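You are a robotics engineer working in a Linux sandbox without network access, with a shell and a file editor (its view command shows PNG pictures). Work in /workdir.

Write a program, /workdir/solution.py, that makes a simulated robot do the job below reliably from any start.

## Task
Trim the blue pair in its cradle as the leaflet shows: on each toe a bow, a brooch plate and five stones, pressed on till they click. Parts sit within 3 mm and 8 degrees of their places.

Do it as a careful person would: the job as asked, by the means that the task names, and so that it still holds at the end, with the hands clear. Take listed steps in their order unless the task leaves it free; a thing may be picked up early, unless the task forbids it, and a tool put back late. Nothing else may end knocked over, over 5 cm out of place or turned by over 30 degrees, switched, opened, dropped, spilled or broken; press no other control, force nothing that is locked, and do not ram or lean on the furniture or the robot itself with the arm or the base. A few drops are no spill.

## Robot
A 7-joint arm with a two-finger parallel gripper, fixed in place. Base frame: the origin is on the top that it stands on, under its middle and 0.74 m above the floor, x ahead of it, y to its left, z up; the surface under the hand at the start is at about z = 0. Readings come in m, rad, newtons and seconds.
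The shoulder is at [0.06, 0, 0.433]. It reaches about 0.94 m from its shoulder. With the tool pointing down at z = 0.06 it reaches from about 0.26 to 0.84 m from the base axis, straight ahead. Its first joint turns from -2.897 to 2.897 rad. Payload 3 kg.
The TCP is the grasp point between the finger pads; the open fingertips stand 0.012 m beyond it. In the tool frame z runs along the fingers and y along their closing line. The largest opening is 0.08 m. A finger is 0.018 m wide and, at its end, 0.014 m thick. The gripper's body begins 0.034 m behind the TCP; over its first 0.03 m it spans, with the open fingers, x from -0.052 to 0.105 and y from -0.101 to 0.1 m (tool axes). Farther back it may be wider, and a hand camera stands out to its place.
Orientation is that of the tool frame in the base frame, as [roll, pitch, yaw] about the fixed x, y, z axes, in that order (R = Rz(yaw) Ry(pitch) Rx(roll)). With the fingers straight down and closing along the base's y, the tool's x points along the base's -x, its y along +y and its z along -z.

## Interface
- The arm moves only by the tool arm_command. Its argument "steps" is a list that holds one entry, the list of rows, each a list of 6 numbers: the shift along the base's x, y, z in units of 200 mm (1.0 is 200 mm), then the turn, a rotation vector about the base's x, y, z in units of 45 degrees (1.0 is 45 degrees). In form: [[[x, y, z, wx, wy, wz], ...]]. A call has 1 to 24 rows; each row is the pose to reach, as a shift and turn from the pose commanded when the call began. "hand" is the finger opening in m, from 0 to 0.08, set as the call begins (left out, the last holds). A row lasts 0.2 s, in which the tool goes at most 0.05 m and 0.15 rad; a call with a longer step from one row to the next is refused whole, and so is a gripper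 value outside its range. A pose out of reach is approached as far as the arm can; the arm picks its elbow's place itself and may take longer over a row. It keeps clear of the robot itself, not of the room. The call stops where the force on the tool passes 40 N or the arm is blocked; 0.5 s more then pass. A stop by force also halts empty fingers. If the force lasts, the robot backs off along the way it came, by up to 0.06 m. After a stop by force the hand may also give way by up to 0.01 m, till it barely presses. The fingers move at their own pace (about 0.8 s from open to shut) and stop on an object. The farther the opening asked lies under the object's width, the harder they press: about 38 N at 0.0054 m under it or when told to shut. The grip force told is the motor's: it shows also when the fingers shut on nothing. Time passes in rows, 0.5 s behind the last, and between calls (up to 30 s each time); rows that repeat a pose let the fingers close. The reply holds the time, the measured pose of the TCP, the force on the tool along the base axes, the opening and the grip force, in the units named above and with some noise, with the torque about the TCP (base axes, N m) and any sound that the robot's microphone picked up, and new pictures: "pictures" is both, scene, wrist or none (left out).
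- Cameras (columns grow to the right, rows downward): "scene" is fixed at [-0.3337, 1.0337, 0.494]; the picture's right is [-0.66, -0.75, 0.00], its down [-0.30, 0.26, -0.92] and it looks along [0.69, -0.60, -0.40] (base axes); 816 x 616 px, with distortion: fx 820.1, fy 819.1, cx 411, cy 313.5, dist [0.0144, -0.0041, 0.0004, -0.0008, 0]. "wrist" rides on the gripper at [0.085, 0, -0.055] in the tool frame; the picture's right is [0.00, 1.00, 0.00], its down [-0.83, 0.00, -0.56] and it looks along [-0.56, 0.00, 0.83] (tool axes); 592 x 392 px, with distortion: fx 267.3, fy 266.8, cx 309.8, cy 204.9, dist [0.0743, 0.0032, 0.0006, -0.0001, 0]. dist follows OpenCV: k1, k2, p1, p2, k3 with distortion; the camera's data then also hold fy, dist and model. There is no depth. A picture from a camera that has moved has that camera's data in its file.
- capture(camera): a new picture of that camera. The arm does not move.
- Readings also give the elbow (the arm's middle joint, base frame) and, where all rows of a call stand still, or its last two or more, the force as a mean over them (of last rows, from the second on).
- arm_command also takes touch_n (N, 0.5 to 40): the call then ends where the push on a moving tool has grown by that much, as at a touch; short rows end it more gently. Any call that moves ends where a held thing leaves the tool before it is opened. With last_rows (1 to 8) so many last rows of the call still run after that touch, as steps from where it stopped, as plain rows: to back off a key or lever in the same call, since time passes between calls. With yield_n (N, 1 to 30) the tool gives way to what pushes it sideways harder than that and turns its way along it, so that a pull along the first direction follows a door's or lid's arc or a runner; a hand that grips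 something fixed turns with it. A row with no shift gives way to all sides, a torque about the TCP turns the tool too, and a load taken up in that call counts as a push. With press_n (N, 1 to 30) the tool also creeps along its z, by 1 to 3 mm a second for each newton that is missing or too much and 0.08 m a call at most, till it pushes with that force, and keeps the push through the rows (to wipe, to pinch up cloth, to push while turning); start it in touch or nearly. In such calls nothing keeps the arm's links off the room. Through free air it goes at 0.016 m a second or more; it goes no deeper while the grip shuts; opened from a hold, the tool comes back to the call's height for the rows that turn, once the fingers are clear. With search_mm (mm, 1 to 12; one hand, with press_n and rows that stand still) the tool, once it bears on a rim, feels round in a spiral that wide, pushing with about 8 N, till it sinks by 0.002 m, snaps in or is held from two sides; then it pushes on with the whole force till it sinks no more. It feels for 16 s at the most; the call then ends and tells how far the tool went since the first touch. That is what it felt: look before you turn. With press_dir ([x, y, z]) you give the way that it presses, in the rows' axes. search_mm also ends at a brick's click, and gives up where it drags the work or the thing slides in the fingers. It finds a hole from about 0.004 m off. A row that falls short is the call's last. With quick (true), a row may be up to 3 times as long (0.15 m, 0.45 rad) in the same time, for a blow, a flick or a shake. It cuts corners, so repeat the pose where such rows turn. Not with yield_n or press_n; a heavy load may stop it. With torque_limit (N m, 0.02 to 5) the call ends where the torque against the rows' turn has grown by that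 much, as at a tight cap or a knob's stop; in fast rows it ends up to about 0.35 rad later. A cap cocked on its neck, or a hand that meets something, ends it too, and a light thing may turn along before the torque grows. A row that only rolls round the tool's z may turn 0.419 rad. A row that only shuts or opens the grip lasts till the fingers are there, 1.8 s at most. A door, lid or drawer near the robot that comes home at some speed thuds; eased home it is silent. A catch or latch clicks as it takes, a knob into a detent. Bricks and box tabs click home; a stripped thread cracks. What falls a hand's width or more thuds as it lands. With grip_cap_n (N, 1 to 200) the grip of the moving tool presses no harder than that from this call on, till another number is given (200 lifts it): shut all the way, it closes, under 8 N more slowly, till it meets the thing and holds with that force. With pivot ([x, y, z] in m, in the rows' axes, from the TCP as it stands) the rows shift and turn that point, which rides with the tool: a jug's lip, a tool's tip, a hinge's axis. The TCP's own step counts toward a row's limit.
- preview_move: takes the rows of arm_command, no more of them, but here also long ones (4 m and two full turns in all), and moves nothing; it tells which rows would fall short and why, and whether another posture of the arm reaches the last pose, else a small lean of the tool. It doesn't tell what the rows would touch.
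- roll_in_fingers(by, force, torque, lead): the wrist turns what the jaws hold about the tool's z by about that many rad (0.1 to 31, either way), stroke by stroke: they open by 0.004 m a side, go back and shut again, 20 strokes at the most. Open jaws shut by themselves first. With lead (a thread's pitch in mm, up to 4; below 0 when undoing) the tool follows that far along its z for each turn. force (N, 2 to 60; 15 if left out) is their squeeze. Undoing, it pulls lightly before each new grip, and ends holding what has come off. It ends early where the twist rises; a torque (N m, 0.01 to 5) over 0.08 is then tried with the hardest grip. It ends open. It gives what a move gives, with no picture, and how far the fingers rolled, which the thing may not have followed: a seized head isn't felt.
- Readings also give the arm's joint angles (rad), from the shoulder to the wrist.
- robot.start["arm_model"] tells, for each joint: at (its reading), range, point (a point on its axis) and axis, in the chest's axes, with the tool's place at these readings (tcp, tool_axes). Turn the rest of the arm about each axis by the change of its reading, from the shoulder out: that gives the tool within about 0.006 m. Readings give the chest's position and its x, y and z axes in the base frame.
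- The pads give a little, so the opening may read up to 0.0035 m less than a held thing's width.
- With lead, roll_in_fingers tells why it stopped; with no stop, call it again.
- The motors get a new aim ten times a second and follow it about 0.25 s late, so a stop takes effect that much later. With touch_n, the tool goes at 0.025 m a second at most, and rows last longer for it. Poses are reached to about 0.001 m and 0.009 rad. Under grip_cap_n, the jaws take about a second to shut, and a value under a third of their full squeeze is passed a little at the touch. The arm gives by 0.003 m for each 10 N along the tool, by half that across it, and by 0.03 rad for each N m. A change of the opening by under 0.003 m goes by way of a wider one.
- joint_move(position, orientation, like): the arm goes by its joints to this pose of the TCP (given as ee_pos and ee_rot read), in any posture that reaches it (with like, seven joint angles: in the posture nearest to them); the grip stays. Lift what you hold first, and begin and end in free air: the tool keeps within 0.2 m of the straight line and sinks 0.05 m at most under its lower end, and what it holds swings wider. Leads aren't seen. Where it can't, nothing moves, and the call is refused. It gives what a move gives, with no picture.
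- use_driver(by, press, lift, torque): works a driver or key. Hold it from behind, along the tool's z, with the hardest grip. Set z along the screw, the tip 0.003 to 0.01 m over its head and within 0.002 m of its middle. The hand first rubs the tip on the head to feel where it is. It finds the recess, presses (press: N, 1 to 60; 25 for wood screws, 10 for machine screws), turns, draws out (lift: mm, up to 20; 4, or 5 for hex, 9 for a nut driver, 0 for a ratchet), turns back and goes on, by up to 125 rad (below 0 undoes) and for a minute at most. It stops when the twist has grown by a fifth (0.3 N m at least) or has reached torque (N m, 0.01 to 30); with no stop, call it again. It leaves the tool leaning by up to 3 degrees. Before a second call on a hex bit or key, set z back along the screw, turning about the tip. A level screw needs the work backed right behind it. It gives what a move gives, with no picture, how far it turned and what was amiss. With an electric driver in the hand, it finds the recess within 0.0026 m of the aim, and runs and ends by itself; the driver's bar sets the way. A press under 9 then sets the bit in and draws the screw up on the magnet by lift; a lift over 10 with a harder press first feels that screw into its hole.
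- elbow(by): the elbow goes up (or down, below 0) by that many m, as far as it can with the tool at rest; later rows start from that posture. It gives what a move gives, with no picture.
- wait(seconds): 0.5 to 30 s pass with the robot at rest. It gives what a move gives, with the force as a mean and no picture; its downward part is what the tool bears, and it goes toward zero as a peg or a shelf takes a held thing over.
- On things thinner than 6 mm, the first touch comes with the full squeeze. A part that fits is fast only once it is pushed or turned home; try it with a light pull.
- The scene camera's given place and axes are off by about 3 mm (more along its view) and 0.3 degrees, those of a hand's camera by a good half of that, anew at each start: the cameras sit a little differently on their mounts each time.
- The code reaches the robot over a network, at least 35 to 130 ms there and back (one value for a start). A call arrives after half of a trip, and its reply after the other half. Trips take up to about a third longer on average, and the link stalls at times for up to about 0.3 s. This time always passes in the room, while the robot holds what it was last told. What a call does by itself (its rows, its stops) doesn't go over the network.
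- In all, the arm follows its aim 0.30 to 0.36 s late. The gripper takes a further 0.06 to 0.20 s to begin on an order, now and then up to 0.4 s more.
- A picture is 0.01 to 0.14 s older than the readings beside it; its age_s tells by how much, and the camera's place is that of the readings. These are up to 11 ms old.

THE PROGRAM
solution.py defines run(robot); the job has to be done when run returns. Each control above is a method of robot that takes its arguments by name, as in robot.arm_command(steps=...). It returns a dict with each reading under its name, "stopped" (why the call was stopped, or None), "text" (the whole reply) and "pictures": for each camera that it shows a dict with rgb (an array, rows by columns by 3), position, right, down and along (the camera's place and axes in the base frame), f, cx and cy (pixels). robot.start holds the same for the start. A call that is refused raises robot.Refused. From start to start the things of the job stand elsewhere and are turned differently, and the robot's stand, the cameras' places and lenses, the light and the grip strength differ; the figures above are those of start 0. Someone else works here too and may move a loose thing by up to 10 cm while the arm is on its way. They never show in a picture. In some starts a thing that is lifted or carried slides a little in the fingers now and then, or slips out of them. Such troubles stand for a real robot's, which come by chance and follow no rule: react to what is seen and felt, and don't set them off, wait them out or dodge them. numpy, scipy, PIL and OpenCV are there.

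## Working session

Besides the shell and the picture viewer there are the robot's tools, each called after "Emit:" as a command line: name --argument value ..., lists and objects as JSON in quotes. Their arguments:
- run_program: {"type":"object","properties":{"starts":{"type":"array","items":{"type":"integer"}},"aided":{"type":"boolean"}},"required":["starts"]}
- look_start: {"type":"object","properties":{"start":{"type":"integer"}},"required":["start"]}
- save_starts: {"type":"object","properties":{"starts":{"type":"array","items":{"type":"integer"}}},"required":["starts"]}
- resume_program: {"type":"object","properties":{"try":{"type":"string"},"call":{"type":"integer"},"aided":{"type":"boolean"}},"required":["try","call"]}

Start 0 reads:
t: 0.0
ee_pos: [0.4473, 0.1487, 0.3106]
ee_rot: [3.141, 0.0, 3.141]
wrist_force: [0.9, 0.3, 0.1]
wrist_torque: [0.0, -0.03, 0.0]
grip_width: 0.0799
grip_force: 0.0
joint angles: [0.328, -0.202, 0.038, 2.648, 0.012, 0.696, 0.356]
elbow: [0.0772, 0.0098, 0.762]
chest position: [0.0, 0.0, 0.4332]
chest axes: [[1.0, 0.0004, 0.0], [-0.0004, 1.0, 0.0], [0.0, 0.0, 1.0]]
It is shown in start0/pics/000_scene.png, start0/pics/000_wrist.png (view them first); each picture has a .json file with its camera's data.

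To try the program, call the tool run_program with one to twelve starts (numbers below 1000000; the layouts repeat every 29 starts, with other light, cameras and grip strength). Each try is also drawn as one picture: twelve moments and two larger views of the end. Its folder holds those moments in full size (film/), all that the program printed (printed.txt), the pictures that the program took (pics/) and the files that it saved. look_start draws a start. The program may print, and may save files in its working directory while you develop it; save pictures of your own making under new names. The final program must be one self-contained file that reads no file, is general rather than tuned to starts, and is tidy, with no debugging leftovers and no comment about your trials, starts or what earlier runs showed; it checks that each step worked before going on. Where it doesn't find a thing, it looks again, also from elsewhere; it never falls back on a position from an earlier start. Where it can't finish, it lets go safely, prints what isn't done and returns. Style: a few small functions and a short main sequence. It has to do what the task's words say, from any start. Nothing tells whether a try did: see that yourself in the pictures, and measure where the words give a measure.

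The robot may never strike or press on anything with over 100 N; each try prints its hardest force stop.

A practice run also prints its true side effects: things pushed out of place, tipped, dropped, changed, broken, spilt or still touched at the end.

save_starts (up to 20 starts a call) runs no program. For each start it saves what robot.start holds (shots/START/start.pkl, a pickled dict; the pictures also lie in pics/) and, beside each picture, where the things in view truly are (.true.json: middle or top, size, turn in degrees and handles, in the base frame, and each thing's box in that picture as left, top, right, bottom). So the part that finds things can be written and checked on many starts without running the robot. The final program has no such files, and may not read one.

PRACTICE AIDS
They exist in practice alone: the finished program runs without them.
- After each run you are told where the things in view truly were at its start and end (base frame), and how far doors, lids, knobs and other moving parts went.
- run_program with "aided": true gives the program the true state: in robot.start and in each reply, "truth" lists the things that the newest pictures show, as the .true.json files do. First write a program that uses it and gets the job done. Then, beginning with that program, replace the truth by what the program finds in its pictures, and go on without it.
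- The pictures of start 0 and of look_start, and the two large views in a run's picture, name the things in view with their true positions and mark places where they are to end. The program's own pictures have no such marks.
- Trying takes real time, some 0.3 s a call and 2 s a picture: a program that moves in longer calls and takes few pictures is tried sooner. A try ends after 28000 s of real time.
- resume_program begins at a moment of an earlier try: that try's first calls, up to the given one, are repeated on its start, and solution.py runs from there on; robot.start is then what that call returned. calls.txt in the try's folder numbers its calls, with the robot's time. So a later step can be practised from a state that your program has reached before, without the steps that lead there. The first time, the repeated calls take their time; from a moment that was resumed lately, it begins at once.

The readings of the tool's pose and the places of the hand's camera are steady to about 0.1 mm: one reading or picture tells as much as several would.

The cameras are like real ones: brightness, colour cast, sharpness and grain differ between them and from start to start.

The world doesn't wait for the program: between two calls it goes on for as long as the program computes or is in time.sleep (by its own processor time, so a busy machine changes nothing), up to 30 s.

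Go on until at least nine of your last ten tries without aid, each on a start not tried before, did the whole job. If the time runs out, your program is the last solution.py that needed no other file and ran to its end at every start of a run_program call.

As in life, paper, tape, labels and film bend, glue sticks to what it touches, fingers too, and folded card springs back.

```bash
cd /workdir; ls -laR . | head -50; cat start0/pics/*.json; nproc; free -g; python3 -c "import cv2, scipy, numpy, sys; print(cv2.__version__, scipy.__version__, numpy.__version__, sys.version)"
```

```text
.:
total 16
drwxr-xr-x  4 agent agent 4096 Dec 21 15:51 .
drwxr-xr-x 22 root  root  4096 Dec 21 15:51 ..
drwxr-xr-x  2 agent agent 4096 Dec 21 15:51 pics
drwxr-xr-x  3 agent agent 4096 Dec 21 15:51 start0

./pics:
total 8
drwxr-xr-x 2 agent agent 4096 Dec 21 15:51 .
drwxr-xr-x 4 agent agent 4096 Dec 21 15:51 ..

./start0:
total 12
drwxr-xr-x 3 agent agent 4096 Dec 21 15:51 .
drwxr-xr-x 4 agent agent 4096 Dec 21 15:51 ..
drwxr-xr-x 2 agent agent 4096 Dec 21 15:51 pics

./start0/pics:
total 864
drwxr-xr-x 2 agent agent   4096 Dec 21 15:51 .
drwxr-xr-x 3 agent agent   4096 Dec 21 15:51 ..
-rw-r--r-- 1 agent agent    273 Jan  1  1970 000_scene.json
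-rw-r--r-- 1 agent agent 594214 Jan  1  1970 000_scene.png
-rw-r--r-- 1 agent agent    275 Jan  1  1970 000_wrist.json
-rw-r--r-- 1 agent agent 266454 Jan  1  1970 000_wrist.png
{"position": [-0.3337, 1.0337, 0.494], "right": [-0.6582, -0.7529, 0.0], "down": [-0.3011, 0.2633, -0.9165], "along": [0.69, -0.6032, -0.4], "f": 820.1, "cx": 411.0, "cy": 313.5, "fy": 819.1, "dist": [0.0144, -0.0041, 0.0004, -0.0008, 0], "model": "radial", "age_s": 0.029}{"position": [0.3616, 0.1498, 0.3656], "right": [-0.0021, 1.0, -0.0017], "down": [0.8266, 0.0027, 0.5628], "along": [0.5628, -0.0002, -0.8266], "f": 267.3, "cx": 309.8, "cy": 204.9, "fy": 266.8, "dist": [0.0743, 0.0032, 0.0006, -0.0001, 0], "model": "radial", "age_s": 0.041}2
               total        used        free      shared  buff/cache   available
Mem:               3           0           3           0           0           3
Swap:              0           0           0
4.12.0 1.16.1 2.3.5 3.13.15 (main, Aug  5 2026, 12:25:43) [GCC 15.3.0]
```

View /workdir/start0/pics/000_scene.png

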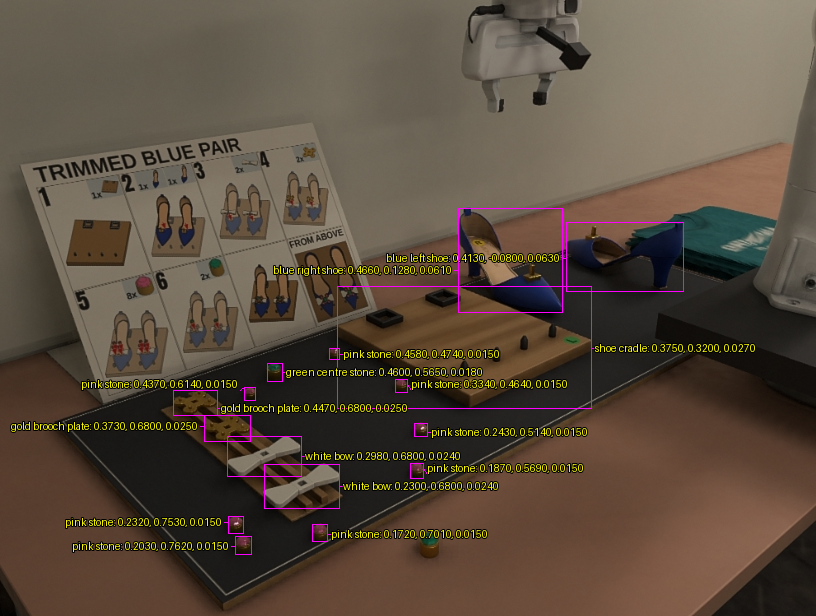

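View /workdir/start0/pics/000_wrist.png

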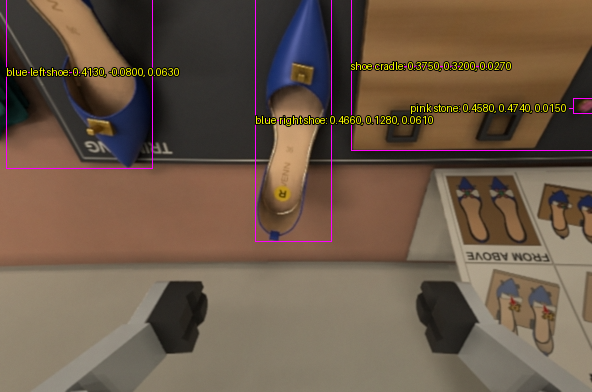

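Emit:
save_starts --starts '[0,1,2,3,4,5,6,7,8,9,10,11,12,13,14]'

```text
shots/0: start.pkl, pics/000_scene.true.json, pics/000_wrist.true.json
shots/1: start.pkl, pics/000_scene.true.json, pics/000_wrist.true.json
shots/2: start.pkl, pics/000_scene.true.json, pics/000_wrist.true.json
shots/3: start.pkl, pics/000_scene.true.json, pics/000_wrist.true.json
shots/4: start.pkl, pics/000_scene.true.json, pics/000_wrist.true.json
shots/5: start.pkl, pics/000_scene.true.json, pics/000_wrist.true.json
shots/6: start.pkl, pics/000_scene.true.json, pics/000_wrist.true.json
shots/7: start.pkl, pics/000_scene.true.json, pics/000_wrist.true.json
shots/8: start.pkl, pics/000_scene.true.json, pics/000_wrist.true.json
shots/9: start.pkl, pics/000_scene.true.json, pics/000_wrist.true.json
shots/10: start.pkl, pics/000_scene.true.json, pics/000_wrist.true.json
shots/11: start.pkl, pics/000_scene.true.json, pics/000_wrist.true.json
shots/12: start.pkl, pics/000_scene.true.json, pics/000_wrist.true.json
shots/13: start.pkl, pics/000_scene.true.json, pics/000_wrist.true.json
shots/14: start.pkl, pics/000_scene.true.json, pics/000_wrist.true.json
```

```bash
cd /workdir; ls -R shots | head -40; cat shots/0/*/*.true.json shots/0/*.true.json
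```

```text
shots:
0
1
10
11
12
13
14
2
3
4
5
6
7
8
9

shots/0:
pics
start.pkl

shots/0/pics:
000_scene.json
000_scene.png
000_scene.true.json
000_wrist.json
000_wrist.png
000_wrist.true.json

shots/1:
pics
start.pkl

shots/1/pics:
000_scene.json
000_scene.png
000_scene.true.json
000_wrist.json
000_wrist.png
000_wrist.true.json
{"time_s": 0.0, "things": [{"name": "shoe cradle", "centre": [0.375, 0.32, 0.027], "size": [0.23, 0.26, 0.036], "yaw": -90.0, "tilt": 0, "foot_top_z": [0.009, 0.045], "box": [337, 286, 591, 408]}, {"name": "blue left shoe", "centre": [0.413, -0.08, 0.063], "size": [0.076, 0.247, 0.108], "yaw": -99.0, "tilt": 0, "foot_top_z": [0.009, 0.117], "box": [566, 222, 683, 291]}, {"name": "blue right shoe", "centre": [0.466, 0.128, 0.061], "size": [0.076, 0.247, 0.108], "yaw": 78.0, "tilt": 4, "foot_top_z": [-0.001, 0.122], "box": [458, 208, 562, 312]}, {"name": "white bow", "centre": [0.23, 0.68, 0.024], "size": [0.074, 0.028, 0.006], "yaw": -90.0, "tilt": 0, "foot_top_z": [0.021, 0.027], "box": [264, 464, 339, 508]}, {"name": "gold brooch plate", "centre": [0.373, 0.68, 0.025], "size": [0.04, 0.04, 0.008], "yaw": -90.0, "tilt": 0, "foot_top_z": [0.021, 0.029], "box": [204, 415, 250, 441]}, {"name": "white bow", "centre": [0.298, 0.68, 0.024], "size": [0.074, 0.028, 0.006], "yaw": -90.0, "tilt": 0, "foot_top_z": [0.021, 0.027], "box": [227, 436, 301, 476]}, {"name": "gold brooch plate", "centre": [0.447, 0.68, 0.025], "size": [0.04, 0.04, 0.008], "yaw": -90.0, "tilt": 0, "foot_top_z": [0.021, 0.029], "box": [173, 390, 217, 415]}, {"name": "pink stone", "centre": [0.232, 0.753, 0.015], "size": [0.013, 0.013, 0.011], "yaw": 139.0, "tilt": 0, "foot_top_z": [0.009, 0.02], "box": [228, 516, 243, 533]}, {"name": "pink stone", "centre": [0.458, 0.474, 0.015], "size":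 [0.013, 0.013, 0.011], "yaw": -8.0, "tilt": 0, "foot_top_z": [0.009, 0.02], "box": [329, 348, 339, 359]}, {"name": "pink stone", "centre": [0.187, 0.569, 0.015], "size": [0.013, 0.013, 0.011], "yaw": 10.0, "tilt": 0, "foot_top_z": [0.009, 0.02], "box": [410, 463, 423, 478]}, {"name": "pink stone", "centre": [0.243, 0.514, 0.015], "size": [0.013, 0.013, 0.011], "yaw": 94.0, "tilt": 0, "foot_top_z": [0.009, 0.02], "box": [414, 423, 427, 436]}, {"name": "green centre stone", "centre": [0.46, 0.565, 0.018], "size": [0.018, 0.018, 0.019], "yaw": 128.0, "tilt": 0, "foot_top_z": [0.009, 0.028], "box": [267, 363, 282, 381]}, {"name": "pink stone", "centre": [0.437, 0.614, 0.015], "size": [0.013, 0.013, 0.011], "yaw": 60.0, "tilt": 0, "foot_top_z": [0.009, 0.02], "box": [244, 387, 255, 400]}, {"name": "pink stone", "centre": [0.203, 0.762, 0.015], "size": [0.013, 0.013, 0.011], "yaw": -1.0, "tilt": 0, "foot_top_z": [0.009, 0.02], "box": [235, 536, 251, 554]}, {"name": "pink stone", "centre": [0.172, 0.701, 0.015], "size": [0.013, 0.013, 0.011], "yaw": 135.0, "tilt": 0, "foot_top_z": [0.009, 0.02], "box": [312, 524, 327, 541]}, {"name": "pink stone", "centre": [0.334, 0.464, 0.015], "size": [0.013, 0.013, 0.011], "yaw": -113.0, "tilt": 0, "foot_top_z": [0.009, 0.02], "box": [395, 379, 407, 392]}]}{"time_s": 0.0, "things": [{"name": "shoe cradle", "centre": [0.375, 0.32, 0.027], "size": [0.23, 0.26, 0.036], "yaw": -90.0, "tilt": 0, "foot_top_z": [0.009, 0.045], "box": [351, -19, 629, 150]}, {"name": "blue left shoe", "centre": [0.413, -0.08, 0.063], "size": [0.076, 0.247, 0.108], "yaw": -99.0, "tilt": 0, "foot_top_z": [0.009, 0.117], "box": [6, -18, 152, 168]}, {"name": "blue right shoe", "centre": [0.466, 0.128, 0.061], "size": [0.076, 0.247, 0.108], "yaw": 78.0, "tilt": 4, "foot_top_z":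 [-0.001, 0.122], "box": [255, -2, 331, 241]}, {"name": "white bow", "centre": [0.23, 0.68, 0.024], "size": [0.074, 0.028, 0.006], "yaw": -90.0, "tilt": 0, "foot_top_z": [0.021, 0.027]}, {"name": "gold brooch plate", "centre": [0.373, 0.68, 0.025], "size": [0.04, 0.04, 0.008], "yaw": -90.0, "tilt": 0, "foot_top_z": [0.021, 0.029]}, {"name": "white bow", "centre": [0.298, 0.68, 0.024], "size": [0.074, 0.028, 0.006], "yaw": -90.0, "tilt": 0, "foot_top_z": [0.021, 0.027]}, {"name": "gold brooch plate", "centre": [0.447, 0.68, 0.025], "size": [0.04, 0.04, 0.008], "yaw": -90.0, "tilt": 0, "foot_top_z": [0.021, 0.029]}, {"name": "pink stone", "centre": [0.232, 0.753, 0.015], "size": [0.013, 0.013, 0.011], "yaw": 139.0, "tilt": 0, "foot_top_z": [0.009, 0.02]}, {"name": "pink stone", "centre": [0.458, 0.474, 0.015], "size": [0.013, 0.013, 0.011], "yaw": -8.0, "tilt": 0, "foot_top_z": [0.009, 0.02], "box": [573, 98, 594, 113]}, {"name": "pink stone", "centre": [0.187, 0.569, 0.015], "size": [0.013, 0.013, 0.011], "yaw": 10.0, "tilt": 0, "foot_top_z": [0.009, 0.02]}, {"name": "pink stone", "centre": [0.243, 0.514, 0.015], "size": [0.013, 0.013, 0.011], "yaw": 94.0, "tilt": 0, "foot_top_z": [0.009, 0.02]}, {"name": "green centre stone", "centre": [0.46, 0.565, 0.018], "size": [0.018, 0.018, 0.019], "yaw": 128.0, "tilt": 0, "foot_top_z": [0.009, 0.028]}, {"name": "pink stone", "centre": [0.437, 0.614, 0.015], "size": [0.013, 0.013, 0.011], "yaw": 60.0, "tilt": 0, "foot_top_z": [0.009, 0.02]}, {"name": "pink stone", "centre": [0.203, 0.762, 0.015], "size": [0.013, 0.013, 0.011], "yaw": -1.0, "tilt": 0, "foot_top_z": [0.009, 0.02]}, {"name": "pink stone", "centre": [0.172, 0.701, 0.015], "size": [0.013, 0.013, 0.011], "yaw": 135.0, "tilt": 0, "foot_top_z": [0.009, 0.02]}, {"name": "pink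 stone", "centre": [0.334, 0.464, 0.015], "size": [0.013, 0.013, 0.011], "yaw": -113.0, "tilt": 0, "foot_top_z": [0.009, 0.02]}]}cat: 'shots/0/*.true.json': No such file or directory
```

Emit:
save_starts --starts '[15,16,17,18,19,20,21,22,23,24,25,26,27,28]'

```text
shots/15: start.pkl, pics/000_scene.true.json, pics/000_wrist.true.json
shots/16: start.pkl, pics/000_scene.true.json, pics/000_wrist.true.json
shots/17: start.pkl, pics/000_scene.true.json, pics/000_wrist.true.json
shots/18: start.pkl, pics/000_scene.true.json, pics/000_wrist.true.json
shots/19: start.pkl, pics/000_scene.true.json, pics/000_wrist.true.json
shots/20: start.pkl, pics/000_scene.true.json, pics/000_wrist.true.json
shots/21: start.pkl, pics/000_scene.true.json, pics/000_wrist.true.json
shots/22: start.pkl, pics/000_scene.true.json, pics/000_wrist.true.json
shots/23: start.pkl, pics/000_scene.true.json, pics/000_wrist.true.json
shots/24: start.pkl, pics/000_scene.true.json, pics/000_wrist.true.json
shots/25: start.pkl, pics/000_scene.true.json, pics/000_wrist.true.json
shots/26: start.pkl, pics/000_scene.true.json, pics/000_wrist.true.json
shots/27: start.pkl, pics/000_scene.true.json, pics/000_wrist.true.json
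shots/28: start.pkl, pics/000_scene.true.json, pics/000_wrist.true.json
```

```bash
cd /workdir; mkdir -p v; python3 -c "
import cv2,pickle
s=pickle.load(open('shots/0/start.pkl','rb'))
for k,v in s.items():
    if k!='pictures': print(k,v)
for k,v in s['pictures'].items(): print(k,{a:b for a,b in v.items() if a!='rgb'})
im=cv2.imread('shots/0/pics/000_scene.png')
cv2.imwrite('v/a.png',cv2.resize(cv2.convertScaleAbs(im[110:410,10:400],alpha=1.7),None,fx=3.5,fy=3.5,interpolation=cv2.INTER_CUBIC))
cv2.imwrite('v/b.png',cv2.resize(cv2.convertScaleAbs(im[190:570,150:700],alpha=2),None,fx=2.7,fy=2.7,interpolation=cv2.INTER_CUBIC))
"
```

```text
stopped None
text t: 0.0
ee_pos: [0.4473, 0.1487, 0.3106]
ee_rot: [3.141, 0.0, 3.141]
wrist_force: [0.9, 0.3, 0.1]
wrist_torque: [0.0, -0.03, 0.0]
grip_width: 0.0799
grip_force: 0.0
joint angles: [0.328, -0.202, 0.038, 2.648, 0.012, 0.696, 0.356]
elbow: [0.0772, 0.0098, 0.762]
chest position: [0.0, 0.0, 0.4332]
chest axes: [[1.0, 0.0004, 0.0], [-0.0004, 1.0, 0.0], [0.0, 0.0, 1.0]]
t 0.0
ee_pos [0.4473, 0.1487, 0.3106]
ee_rot [3.141, 0.0, 3.141]
wrist_force [0.9, 0.3, 0.1]
wrist_torque [0.0, -0.03, 0.0]
grip_width 0.0799
grip_force 0.0
joint angles [0.328, -0.202, 0.038, 2.648, 0.012, 0.696, 0.356]
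elbow [0.0772, 0.0098, 0.762]
chest position [0.0, 0.0, 0.4332]
chest axes [[1.0, 0.0004, 0.0], [-0.0004, 1.0, 0.0], [0.0, 0.0, 1.0]]
arm_model {'at': [0.32899, -0.20316, 0.03787, 2.64784, 0.01204, 0.69674, 0.35657], 'range': [[-2.86234, 2.86234], [-1.72788, 1.72788], [-2.86234, 2.86234], [0.10472, 3.03687], [-2.86234, 2.86234], [-0.57596, 3.12414], [-3.64774, 2.07694]], 'point': [[0.06, 0.0, 0.0], [0.06, 0.0, 0.0], [-0.0004, -0.0206, 0.3095], [0.075, 0.0084, 0.3262], [0.3649, 0.1176, 0.0846], [0.3649, 0.1176, 0.0846], [0.4473, 0.1483, -0.0224]], 'axis': [[0.0, 0.0, 1.0], [-0.323, 0.9464, 0.0], [-0.191, -0.0652, 0.9794], [-0.3579, 0.9337, -0.0076], [0.6013, 0.2242, -0.7669], [-0.3493, 0.937, 0.0], [0.0, 0.0, -1.0]], 'slides': [False, False, False, False, False, False, False], 'tcp': [0.4473, 0.1483, -0.1224], 'tool_axes': [[-1.0, -0.0003, 0.0], [-0.0003, 1.0, 0.0], [0.0, 0.0, -1.0]]}
scene {'position': array([-0.3337,  1.0337,  0.494 ]), 'right': array([-0.6582, -0.7529,  0.    ]), 'down': array([-0.3011,  0.2633, -0.9165]), 'along': array([ 0.69  , -0.6032, -0.4   ]), 'f': 820.1, 'cx': 411.0, 'cy': 313.5, 'fy': 819.1, 'dist': array([ 0.0144, -0.0041,  0.0004, -0.0008,  0.    ]), 'model': 'radial', 'age_s': 0.029}
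wrist {'position': array([0.3616, 0.1498, 0.3656]), 'right': array([-0.0021,  1.    , -0.0017]), 'down': array([0.8266, 0.0027, 0.5628]), 'along': array([ 5.628e-01, -2.000e-04, -8.266e-01]), 'f': 267.3, 'cx': 309.8, 'cy': 204.9, 'fy': 266.8, 'dist': array([ 0.0743,  0.0032,  0.0006, -0.0001,  0.    ]), 'model': 'radial', 'age_s': 0.041}
```

View /workdir/v/a.png

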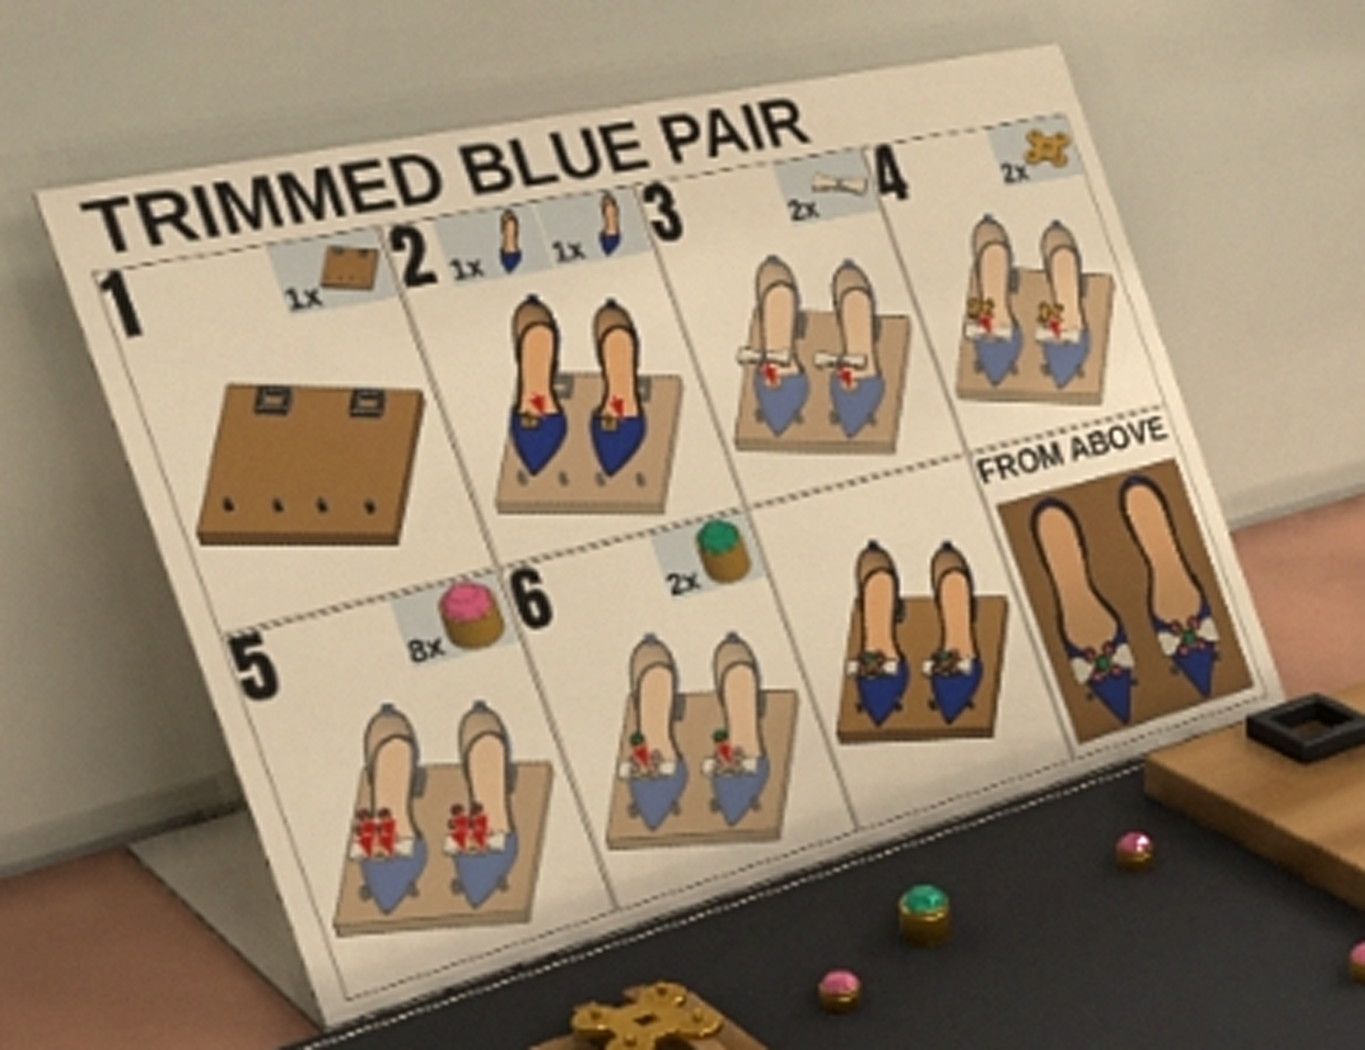

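View /workdir/v/b.png

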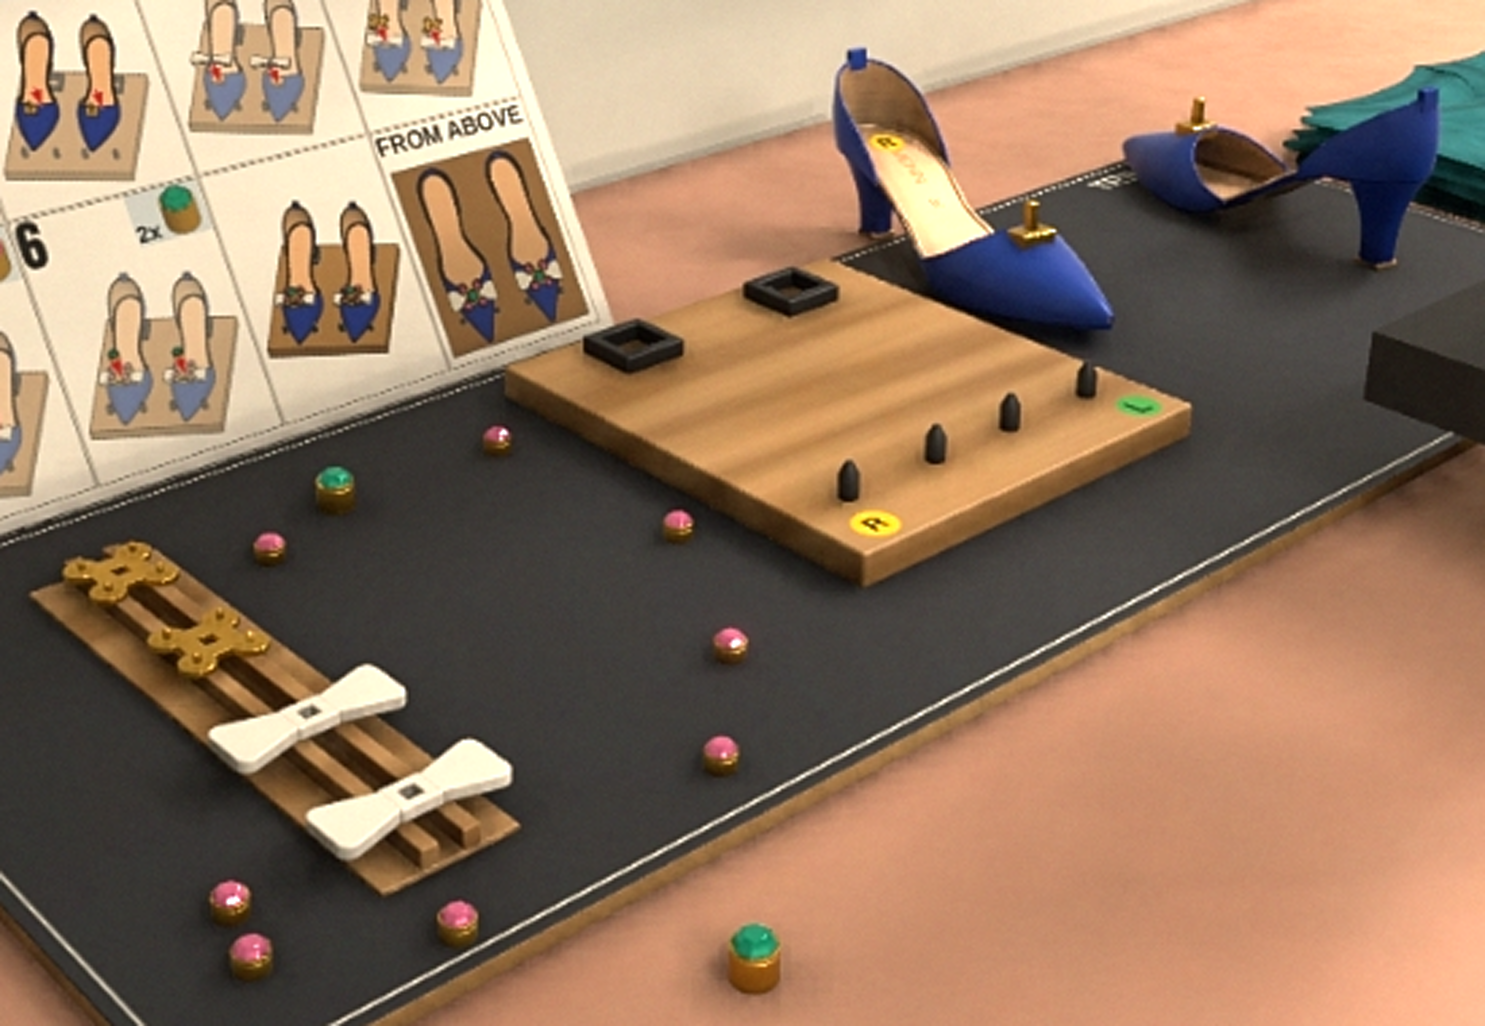

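```bash
cd /workdir; python3 -c "
import cv2,pickle,numpy as np,json
for g in range(5):
    ims=[]
    for i in range(g*6,g*6+6):
        if i>28: ims.append(np.zeros((616,816,3),np.uint8)); continue
        im=cv2.imread(f'shots/{i}/pics/000_scene.png')
        cv2.putText(im,str(i),(10,40),0,1.2,(0,255,255),2)
        ims.append(im)
    cv2.imwrite(f'v/g{g}.png',np.vstack([np.hstack(ims[0:2]),np.hstack(ims[2:4]),np.hstack(ims[4:6])]))
for i in range(29):
    s=pickle.load(open(f'shots/{i}/start.pkl','rb'))
    th={}
    T=json.load(open(f'shots/{i}/pics/000_scene.true.json'))['things']
    print(i,s['ee_pos'],s['ee_rot'],s['chest position'],s['pictures']['scene']['position'],s['pictures']['scene']['along'],s['pictures']['scene']['f'],s['pictures']['scene']['rgb'].shape,s['pictures']['wrist']['f'],s['pictures']['wrist']['rgb'].shape,len(T))
    print('    ',[(t['name'][-10:],t['centre'],t['yaw'],t['tilt']) for t in T if 'stone' not in t['name']])
"
```

```text
0 [0.4473, 0.1487, 0.3106] [3.141, 0.0, 3.141] [0.0, 0.0, 0.4332] [-0.3337  1.0337  0.494 ] [ 0.69   -0.6032 -0.4   ] 820.1 (616, 816, 3) 267.3 (392, 592, 3) 16
     [('hoe cradle', [0.375, 0.32, 0.027], -90.0, 0), (' left shoe', [0.413, -0.08, 0.063], -99.0, 0), ('right shoe', [0.466, 0.128, 0.061], 78.0, 4), ('white bow', [0.23, 0.68, 0.024], -90.0, 0), ('ooch plate', [0.373, 0.68, 0.025], -90.0, 0), ('white bow', [0.298, 0.68, 0.024], -90.0, 0), ('ooch plate', [0.447, 0.68, 0.025], -90.0, 0)]
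1 [0.1566, 0.4548, 0.315] [3.142, 0.0, -3.141] [0.0002, 0.0001, 0.433] [-0.1589  0.9899  0.5523] [ 0.5304 -0.65   -0.5442] 834.2 (616, 816, 3) 267.3 (392, 592, 3) 16
     [('hoe cradle', [0.341, 0.278, 0.027], 87.0, 0), (' left shoe', [0.362, -0.172, 0.063], -76.0, 0), ('right shoe', [0.524, 0.03, 0.06], -97.0, 4), ('white bow', [0.23, 0.58, 0.024], -90.0, 0), ('ooch plate', [0.373, 0.58, 0.025], -90.0, 0), ('white bow', [0.298, 0.58, 0.024], -90.0, 0), ('ooch plate', [0.447, 0.58, 0.025], -90.0, 0)]
2 [0.4413, 0.3445, 0.3424] [3.141, 0.0, -3.141] [-0.0001, 0.0001, 0.4332] [0.5994 0.9554 0.3237] [-0.0328 -0.9768 -0.2118] 834.2 (616, 816, 3) 267.3 (392, 592, 3) 16
     [('hoe cradle', [0.513, -0.035, 0.027], 49.0, 0), (' left shoe', [0.25, -0.271, 0.063], 45.0, 0), ('right shoe', [0.331, -0.19, 0.063], 45.0, 0), ('white bow', [0.644, 0.318, 0.024], -135.0, 0), ('ooch plate', [0.745, 0.217, 0.025], -135.0, 0), ('white bow', [0.692, 0.27, 0.024], -135.0, 0), ('ooch plate', [0.797, 0.165, 0.025], -135.0, 0)]
3 [0.2552, 0.3787, 0.3155] [-3.141, 0.0, -3.141] [-0.0001, 0.0, 0.433] [-0.0951  0.9203  0.4438] [ 0.4445 -0.8134 -0.3753] 834.2 (616, 816, 3) 267.3 (392, 592, 3) 16
     [('hoe cradle', [0.395, -0.001, 0.027], -171.0, 0), (' left shoe', [0.424, -0.347, 0.063], -79.0, 0), ('right shoe', [0.369, -0.2, 0.063], 90.0, 0), ('white bow', [0.23, 0.38, 0.024], -90.0, 0), ('ooch plate', [0.373, 0.38, 0.025], -90.0, 0), ('white bow', [0.298, 0.38, 0.024], -90.0, 0), ('ooch plate', [0.447, 0.38, 0.025], -90.0, 0)]
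4 [0.5059, 0.0358, 0.2761] [-3.142, 0.0, -3.141] [-0.0, 0.0001, 0.433] [1.0976 0.0552 0.5271] [-0.7993 -0.408  -0.4411] 760.8 (616, 816, 3) 267.3 (392, 592, 3) 16
     [('hoe cradle', [0.202, -0.372, 0.027], -82.0, 0), (' left shoe', [-0.115, -0.368, 0.063], 0.0, 0), ('right shoe', [0.0, -0.368, 0.063], 0.0, 0), ('white bow', [0.58, -0.23, 0.024], -180.0, 0), ('ooch plate', [0.58, -0.373, 0.025], 180.0, 0), ('white bow', [0.58, -0.298, 0.024], -180.0, 0), ('ooch plate', [0.58, -0.447, 0.025], 180.0, 0)]
5 [0.5111, 0.0941, 0.2797] [3.141, 0.0, -3.141] [0.0001, -0.0002, 0.4331] [-0.1817  1.126   0.3285] [ 0.5862 -0.7774 -0.228 ] 834.2 (616, 816, 3) 267.3 (392, 592, 3) 16
     [('hoe cradle', [0.375, 0.27, 0.027], -90.0, 0), (' left shoe', [0.368, -0.065, 0.063], 90.0, 0), ('right shoe', [0.368, 0.05, 0.063], 90.0, 0), ('white bow', [0.23, 0.63, 0.024], -90.0, 0), ('ooch plate', [0.373, 0.63, 0.025], -90.0, 0), ('white bow', [0.298, 0.63, 0.024], -90.0, 0), ('ooch plate', [0.447, 0.63, 0.025], -90.0, 0)]
6 [0.2665, 0.3035, 0.3302] [-3.141, 0.0, 3.142] [0.0001, -0.0001, 0.4329] [0.6571 0.8388 0.5034] [-0.1925 -0.8916 -0.4098] 751.0 (616, 816, 3) 267.3 (392, 592, 3) 16
     [('hoe cradle', [0.421, -0.11, 0.027], -135.0, 0), (' left shoe', [0.179, -0.342, 0.063], 45.0, 0), ('right shoe', [0.26, -0.261, 0.063], 45.0, 0), ('white bow', [0.573, 0.247, 0.024], -135.0, 0), ('ooch plate', [0.674, 0.146, 0.025], -135.0, 0), ('white bow', [0.621, 0.199, 0.024], -135.0, 0), ('ooch plate', [0.726, 0.094, 0.025], -135.0, 0)]
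7 [0.365, 0.3197, 0.3111] [-3.142, 0.0, -3.141] [-0.0, -0.0001, 0.4328] [-0.1917  1.0479  0.4553] [ 0.5775 -0.7107 -0.4018] 834.2 (616, 816, 3) 267.3 (392, 592, 3) 16
     [('hoe cradle', [0.375, 0.22, 0.027], -90.0, 0), (' left shoe', [0.369, -0.115, 0.063], 90.0, 0), ('right shoe', [0.368, 0.0, 0.063], 90.0, 0), ('white bow', [0.23, 0.58, 0.024], -90.0, 0), ('ooch plate', [0.373, 0.58, 0.025], -90.0, 0), ('white bow', [0.298, 0.58, 0.024], -90.0, 0), ('ooch plate', [0.447, 0.58, 0.025], -90.0, 0)]
8 [0.5394, 0.1017, 0.3222] [3.141, 0.0, -3.142] [0.0001, 0.0002, 0.4331] [-0.2965  1.0588  0.3562] [ 0.6132 -0.7533 -0.2379] 828.3 (616, 816, 3) 267.3 (392, 592, 3) 16
     [('hoe cradle', [0.413, 0.186, 0.027], 179.0, 0), (' left shoe', [0.449, -0.15, 0.063], -88.0, 0), ('right shoe', [0.365, -0.037, 0.063], 95.0, 0), ('white bow', [0.23, 0.58, 0.024], -90.0, 0), ('ooch plate', [0.373, 0.58, 0.025], -90.0, 0), ('white bow', [0.298, 0.58, 0.024], -90.0, 0), ('ooch plate', [0.447, 0.58, 0.025], -90.0, 0)]
9 [0.0948, 0.5398, 0.2635] [-3.142, 0.0, 3.141] [0.0, -0.0001, 0.433] [0.124  1.1916 0.4279] [ 0.1813 -0.9097 -0.3736] 708.2 (616, 816, 3) 267.3 (392, 592, 3) 16
     [('hoe cradle', [0.375, 0.27, 0.027], -90.0, 0), (' left shoe', [0.332, -0.043, 0.063], 90.0, 0), ('right shoe', [0.368, 0.05, 0.063], 90.0, 0), ('white bow', [0.23, 0.63, 0.024], -90.0, 0), ('ooch plate', [0.373, 0.63, 0.025], -90.0, 0), ('white bow', [0.298, 0.63, 0.024], -90.0, 0), ('ooch plate', [0.447, 0.63, 0.025], -90.0, 0)]
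10 [0.0093, 0.5031, 0.3557] [-3.141, 0.0, -3.141] [-0.0001, -0.0002, 0.433] [-0.3597  1.0833  0.3371] [ 0.6437 -0.7364 -0.208 ] 834.2 (616, 816, 3) 267.3 (392, 592, 3) 16
     [('hoe cradle', [0.375, 0.22, 0.027], -90.0, 0), (' left shoe', [0.43, -0.136, 0.063], 92.0, 0), ('right shoe', [0.368, 0.0, 0.063], 90.0, 0), ('white bow', [0.23, 0.58, 0.024], -90.0, 0), ('ooch plate', [0.373, 0.58, 0.025], -90.0, 0), ('white bow', [0.298, 0.58, 0.024], -90.0, 0), ('ooch plate', [0.447, 0.58, 0.025], -90.0, 0)]
11 [0.2088, 0.3702, 0.2826] [3.142, 0.0, -3.141] [0.0, -0.0, 0.4328] [-0.2978  0.9385  0.3521] [ 0.7093 -0.6458 -0.2827] 834.2 (616, 816, 3) 267.3 (392, 592, 3) 16
     [('hoe cradle', [0.375, 0.22, 0.027], -90.0, 0), (' left shoe', [0.35, -0.172, 0.063], -78.0, 0), ('right shoe', [0.368, 0.0, 0.063], 90.0, 0), ('white bow', [0.23, 0.58, 0.024], -90.0, 0), ('ooch plate', [0.373, 0.58, 0.025], -90.0, 0), ('white bow', [0.298, 0.58, 0.024], -90.0, 0), ('ooch plate', [0.447, 0.58, 0.025], -90.0, 0)]
12 [0.4759, 0.2947, 0.3461] [3.142, 0.0, -3.142] [0.0, -0.0001, 0.4331] [-0.3921  0.9573  0.4027] [ 0.7565 -0.5895 -0.283 ] 834.2 (616, 816, 3) 267.3 (392, 592, 3) 16
     [('hoe cradle', [0.342, 0.226, 0.027], -98.0, 0), (' left shoe', [0.392, -0.163, 0.063], 84.0, 0), ('right shoe', [0.391, -0.023, 0.063], -92.0, 0), ('white bow', [0.23, 0.58, 0.024], -90.0, 0), ('ooch plate', [0.373, 0.58, 0.025], -90.0, 0), ('white bow', [0.298, 0.58, 0.024], -90.0, 0), ('ooch plate', [0.447, 0.58, 0.025], -90.0, 0)]
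13 [0.4917, 0.2676, 0.2591] [3.141, 0.0, -3.142] [0.0001, -0.0, 0.4328] [-0.198   1.0729  0.4798] [ 0.5473 -0.7458 -0.3797] 818.7 (616, 816, 3) 267.3 (392, 592, 3) 16
     [('hoe cradle', [0.375, 0.22, 0.027], -90.0, 0), (' left shoe', [0.378, -0.165, 0.063], 95.0, 0), ('right shoe', [0.368, 0.0, 0.063], 90.0, 0), ('white bow', [0.23, 0.58, 0.024], -90.0, 0), ('ooch plate', [0.373, 0.58, 0.025], -90.0, 0), ('white bow', [0.298, 0.58, 0.024], -90.0, 0), ('ooch plate', [0.447, 0.58, 0.025], -90.0, 0)]
14 [0.4122, 0.3354, 0.2718] [3.142, 0.0, 3.142] [-0.0, -0.0001, 0.4329] [0.9892 0.7932 0.4546] [-0.5556 -0.7467 -0.3658] 752.1 (616, 816, 3) 267.3 (392, 592, 3) 16
     [('hoe cradle', [0.456, -0.074, 0.027], -135.0, 0), (' left shoe', [0.279, -0.398, 0.063], -124.0, 0), ('right shoe', [0.296, -0.225, 0.063], 45.0, 0), ('white bow', [0.608, 0.283, 0.024], -135.0, 0), ('ooch plate', [0.709, 0.182, 0.025], -135.0, 0), ('white bow', [0.656, 0.235, 0.024], -135.0, 0), ('ooch plate', [0.762, 0.129, 0.025], -135.0, 0)]
15 [0.4989, -0.2541, 0.264] [-3.142, 0.0, 3.141] [-0.0001, 0.0001, 0.4331] [0.6529 0.9065 0.3969] [-0.2369 -0.9194 -0.3139] 742.5 (616, 816, 3) 267.3 (392, 592, 3) 16
     [('hoe cradle', [0.415, -0.095, 0.027], -126.0, 0), (' left shoe', [0.179, -0.342, 0.063], 45.0, 0), ('right shoe', [0.26, -0.261, 0.063], 45.0, 0), ('white bow', [0.573, 0.247, 0.024], -135.0, 0), ('ooch plate', [0.674, 0.146, 0.025], -135.0, 0), ('white bow', [0.621, 0.199, 0.024], -135.0, 0), ('ooch plate', [0.726, 0.094, 0.025], -135.0, 0)]
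16 [-0.0594, 0.4061, 0.3167] [3.141, 0.0, 3.142] [-0.0, -0.0001, 0.4327] [-0.4439  0.9075  0.3359] [ 0.7814 -0.5841 -0.2196] 824.4 (616, 816, 3) 267.3 (392, 592, 3) 16
     [('hoe cradle', [0.375, 0.27, 0.027], -90.0, 0), (' left shoe', [0.372, -0.08, 0.063], 78.0, 0), ('right shoe', [0.368, 0.05, 0.063], 90.0, 0), ('white bow', [0.23, 0.63, 0.024], -90.0, 0), ('ooch plate', [0.373, 0.63, 0.025], -90.0, 0), ('white bow', [0.298, 0.63, 0.024], -90.0, 0), ('ooch plate', [0.447, 0.63, 0.025], -90.0, 0)]
17 [0.3735, 0.3173, 0.3121] [-3.141, 0.0, 3.141] [0.0002, 0.0, 0.4329] [-0.3299  1.1101  0.3255] [ 0.6646 -0.7131 -0.2231] 834.2 (616, 816, 3) 267.3 (392, 592, 3) 16
     [('hoe cradle', [0.375, 0.32, 0.027], -90.0, 0), (' left shoe', [0.413, -0.007, 0.063], 84.0, 0), ('right shoe', [0.368, 0.1, 0.063], 90.0, 0), ('white bow', [0.23, 0.68, 0.024], -90.0, 0), ('ooch plate', [0.373, 0.68, 0.025], -90.0, 0), ('white bow', [0.298, 0.68, 0.024], -90.0, 0), ('ooch plate', [0.447, 0.68, 0.025], -90.0, 0)]
18 [0.4849, -0.0069, 0.2979] [-3.141, 0.0, 3.14] [-0.0, 0.0001, 0.4331] [0.4328 1.0357 0.332 ] [ 0.099  -0.9662 -0.2379] 834.2 (616, 816, 3) 267.3 (392, 592, 3) 16
     [('hoe cradle', [0.491, -0.039, 0.027], -135.0, 0), (' left shoe', [0.201, -0.269, 0.063], 41.0, 0), ('right shoe', [0.325, -0.17, 0.063], -122.0, 0), ('white bow', [0.644, 0.318, 0.024], -135.0, 0), ('ooch plate', [0.745, 0.217, 0.025], -135.0, 0), ('white bow', [0.692, 0.27, 0.024], -135.0, 0), ('ooch plate', [0.797, 0.165, 0.025], -135.0, 0)]
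19 [0.4864, 0.1614, 0.2772] [3.142, 0.0, -3.142] [-0.0, 0.0, 0.4328] [-0.2814  1.0781  0.4401] [ 0.6135 -0.7139 -0.3375] 834.2 (616, 816, 3) 267.3 (392, 592, 3) 16
     [('hoe cradle', [0.375, 0.27, 0.027], -90.0, 0), (' left shoe', [0.368, -0.065, 0.063], 90.0, 0), ('right shoe', [0.408, 0.042, 0.063], 85.0, 0), ('white bow', [0.23, 0.63, 0.024], -90.0, 0), ('ooch plate', [0.373, 0.63, 0.025], -90.0, 0), ('white bow', [0.298, 0.63, 0.024], -90.0, 0), ('ooch plate', [0.447, 0.63, 0.025], -90.0, 0)]
20 [0.3663, 0.318, 0.2714] [3.141, 0.0, 3.141] [0.0, -0.0001, 0.4331] [1.0591 0.8043 0.3989] [-0.5971 -0.7392 -0.3114] 762.5 (616, 816, 3) 267.3 (392, 592, 3) 16
     [('hoe cradle', [0.491, -0.039, 0.027], -135.0, 0), (' left shoe', [0.288, -0.291, 0.063], 41.0, 0), ('right shoe', [0.331, -0.19, 0.063], 45.0, 0), ('white bow', [0.644, 0.318, 0.024], -135.0, 0), ('ooch plate', [0.745, 0.217, 0.025], -135.0, 0), ('white bow', [0.692, 0.27, 0.024], -135.0, 0), ('ooch plate', [0.797, 0.165, 0.025], -135.0, 0)]
21 [0.4384, 0.0915, 0.3585] [3.141, 0.0, 3.141] [-0.0, 0.0001, 0.433] [-0.3895  0.9876  0.3695] [ 0.7685 -0.5923 -0.2421] 834.2 (616, 816, 3) 267.3 (392, 592, 3) 16
     [('hoe cradle', [0.375, 0.32, 0.027], -90.0, 0), (' left shoe', [0.368, -0.015, 0.063], 90.0, 0), ('right shoe', [0.368, 0.1, 0.063], 90.0, 0), ('white bow', [0.23, 0.68, 0.024], -90.0, 0), ('ooch plate', [0.373, 0.68, 0.025], -90.0, 0), ('white bow', [0.298, 0.68, 0.024], -90.0, 0), ('ooch plate', [0.447, 0.68, 0.025], -90.0, 0)]
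22 [0.4435, 0.1372, 0.3538] [-3.141, 0.0, 3.141] [-0.0002, 0.0001, 0.433] [-0.1971  1.0287  0.4131] [ 0.6135 -0.719  -0.3266] 818.8 (616, 816, 3) 267.3 (392, 592, 3) 16
     [('hoe cradle', [0.375, 0.22, 0.027], -90.0, 0), (' left shoe', [0.369, -0.115, 0.063], 90.0, 0), ('right shoe', [0.368, 0.0, 0.063], 90.0, 0), ('white bow', [0.23, 0.58, 0.024], -90.0, 0), ('ooch plate', [0.373, 0.58, 0.025], -90.0, 0), ('white bow', [0.298, 0.58, 0.024], -90.0, 0), ('ooch plate', [0.447, 0.58, 0.025], -90.0, 0)]
23 [0.4148, -0.079, 0.3537] [-3.141, 0.0, -3.141] [0.0, 0.0001, 0.4329] [0.5745 0.9456 0.3729] [-0.0129 -0.9646 -0.2635] 834.2 (616, 816, 3) 267.3 (392, 592, 3) 16
     [('hoe cradle', [0.459, -0.056, 0.027], 38.0, 0), (' left shoe', [0.223, -0.293, 0.063], 41.0, 0), ('right shoe', [0.331, -0.19, 0.063], 45.0, 0), ('white bow', [0.644, 0.318, 0.024], -135.0, 0), ('ooch plate', [0.745, 0.217, 0.025], -135.0, 0), ('white bow', [0.692, 0.27, 0.024], -135.0, 0), ('ooch plate', [0.797, 0.165, 0.025], -135.0, 0)]
24 [-0.0063, 0.3773, 0.3504] [-3.141, 0.0, -3.142] [0.0, 0.0002, 0.4331] [-0.2147  1.0379  0.3749] [ 0.5915 -0.7571 -0.2773] 834.2 (616, 816, 3) 267.3 (392, 592, 3) 16
     [('hoe cradle', [0.375, 0.22, 0.027], -90.0, 0), (' left shoe', [0.369, -0.115, 0.063], 90.0, 0), ('right shoe', [0.386, 0.032, 0.063], -87.0, 0), ('white bow', [0.23, 0.58, 0.024], -90.0, 0), ('ooch plate', [0.373, 0.58, 0.025], -90.0, 0), ('white bow', [0.298, 0.58, 0.024], -90.0, 0), ('ooch plate', [0.447, 0.58, 0.025], -90.0, 0)]
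25 [0.2515, 0.369, 0.316] [-3.141, 0.0, -3.142] [-0.0002, -0.0001, 0.433] [-0.101   0.8885  0.7261] [ 0.4662 -0.5582 -0.6863] 834.2 (616, 816, 3) 267.3 (392, 592, 3) 16
     [('hoe cradle', [0.375, 0.22, 0.027], -90.0, 0), (' left shoe', [0.321, -0.161, 0.063], 92.0, 0), ('right shoe', [0.42, -0.009, 0.063], 69.0, 0), ('white bow', [0.23, 0.58, 0.024], -90.0, 0), ('ooch plate', [0.373, 0.58, 0.025], -90.0, 0), ('white bow', [0.298, 0.58, 0.024], -90.0, 0), ('ooch plate', [0.447, 0.58, 0.025], -90.0, 0)]
26 [0.3021, 0.3351, 0.3088] [3.141, 0.0, -3.141] [0.0001, 0.0, 0.4332] [0.4299 1.0522 0.3367] [ 0.1236 -0.9745 -0.1873] 834.2 (616, 816, 3) 267.3 (392, 592, 3) 16
     [('hoe cradle', [0.491, -0.039, 0.027], -135.0, 0), (' left shoe', [0.23, -0.318, 0.063], 36.0, 0), ('right shoe', [0.363, -0.244, 0.063], -125.0, 0), ('white bow', [0.644, 0.318, 0.024], -135.0, 0), ('ooch plate', [0.745, 0.217, 0.025], -135.0, 0), ('white bow', [0.692, 0.27, 0.024], -135.0, 0), ('ooch plate', [0.797, 0.165, 0.025], -135.0, 0)]
27 [0.4556, -0.1663, 0.3396] [3.142, 0.0, 3.141] [-0.0, -0.0, 0.433] [0.9139 0.8201 0.3832] [-0.4739 -0.8309 -0.2915] 761.8 (616, 816, 3) 267.3 (392, 592, 3) 16
     [('hoe cradle', [0.393, -0.088, 0.027], -135.0, 0), (' left shoe', [0.268, -0.382, 0.061], 42.0, 4), ('right shoe', [0.296, -0.225, 0.063], 45.0, 0), ('white bow', [0.608, 0.283, 0.024], -135.0, 0), ('ooch plate', [0.709, 0.182, 0.025], -135.0, 0), ('white bow', [0.656, 0.235, 0.024], -135.0, 0), ('ooch plate', [0.762, 0.129, 0.025], -135.0, 0)]
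28 [0.4127, -0.2548, 0.3148] [3.141, 0.0, -3.141] [0.0001, 0.0001, 0.4328] [0.8385 0.9705 0.3481] [-0.2451 -0.9367 -0.2501] 821.4 (616, 816, 3) 267.3 (392, 592, 3) 16
     [('hoe cradle', [0.562, 0.032, 0.027], -135.0, 0), (' left shoe', [0.349, -0.276, 0.063], 53.0, 0), ('right shoe', [0.395, -0.062, 0.063], 51.0, 0), ('white bow', [0.714, 0.389, 0.024], -135.0, 0), ('ooch plate', [0.815, 0.288, 0.025], -135.0, 0), ('white bow', [0.762, 0.341, 0.024], -135.0, 0), ('ooch plate', [0.868, 0.235, 0.025], -135.0, 0)]
```

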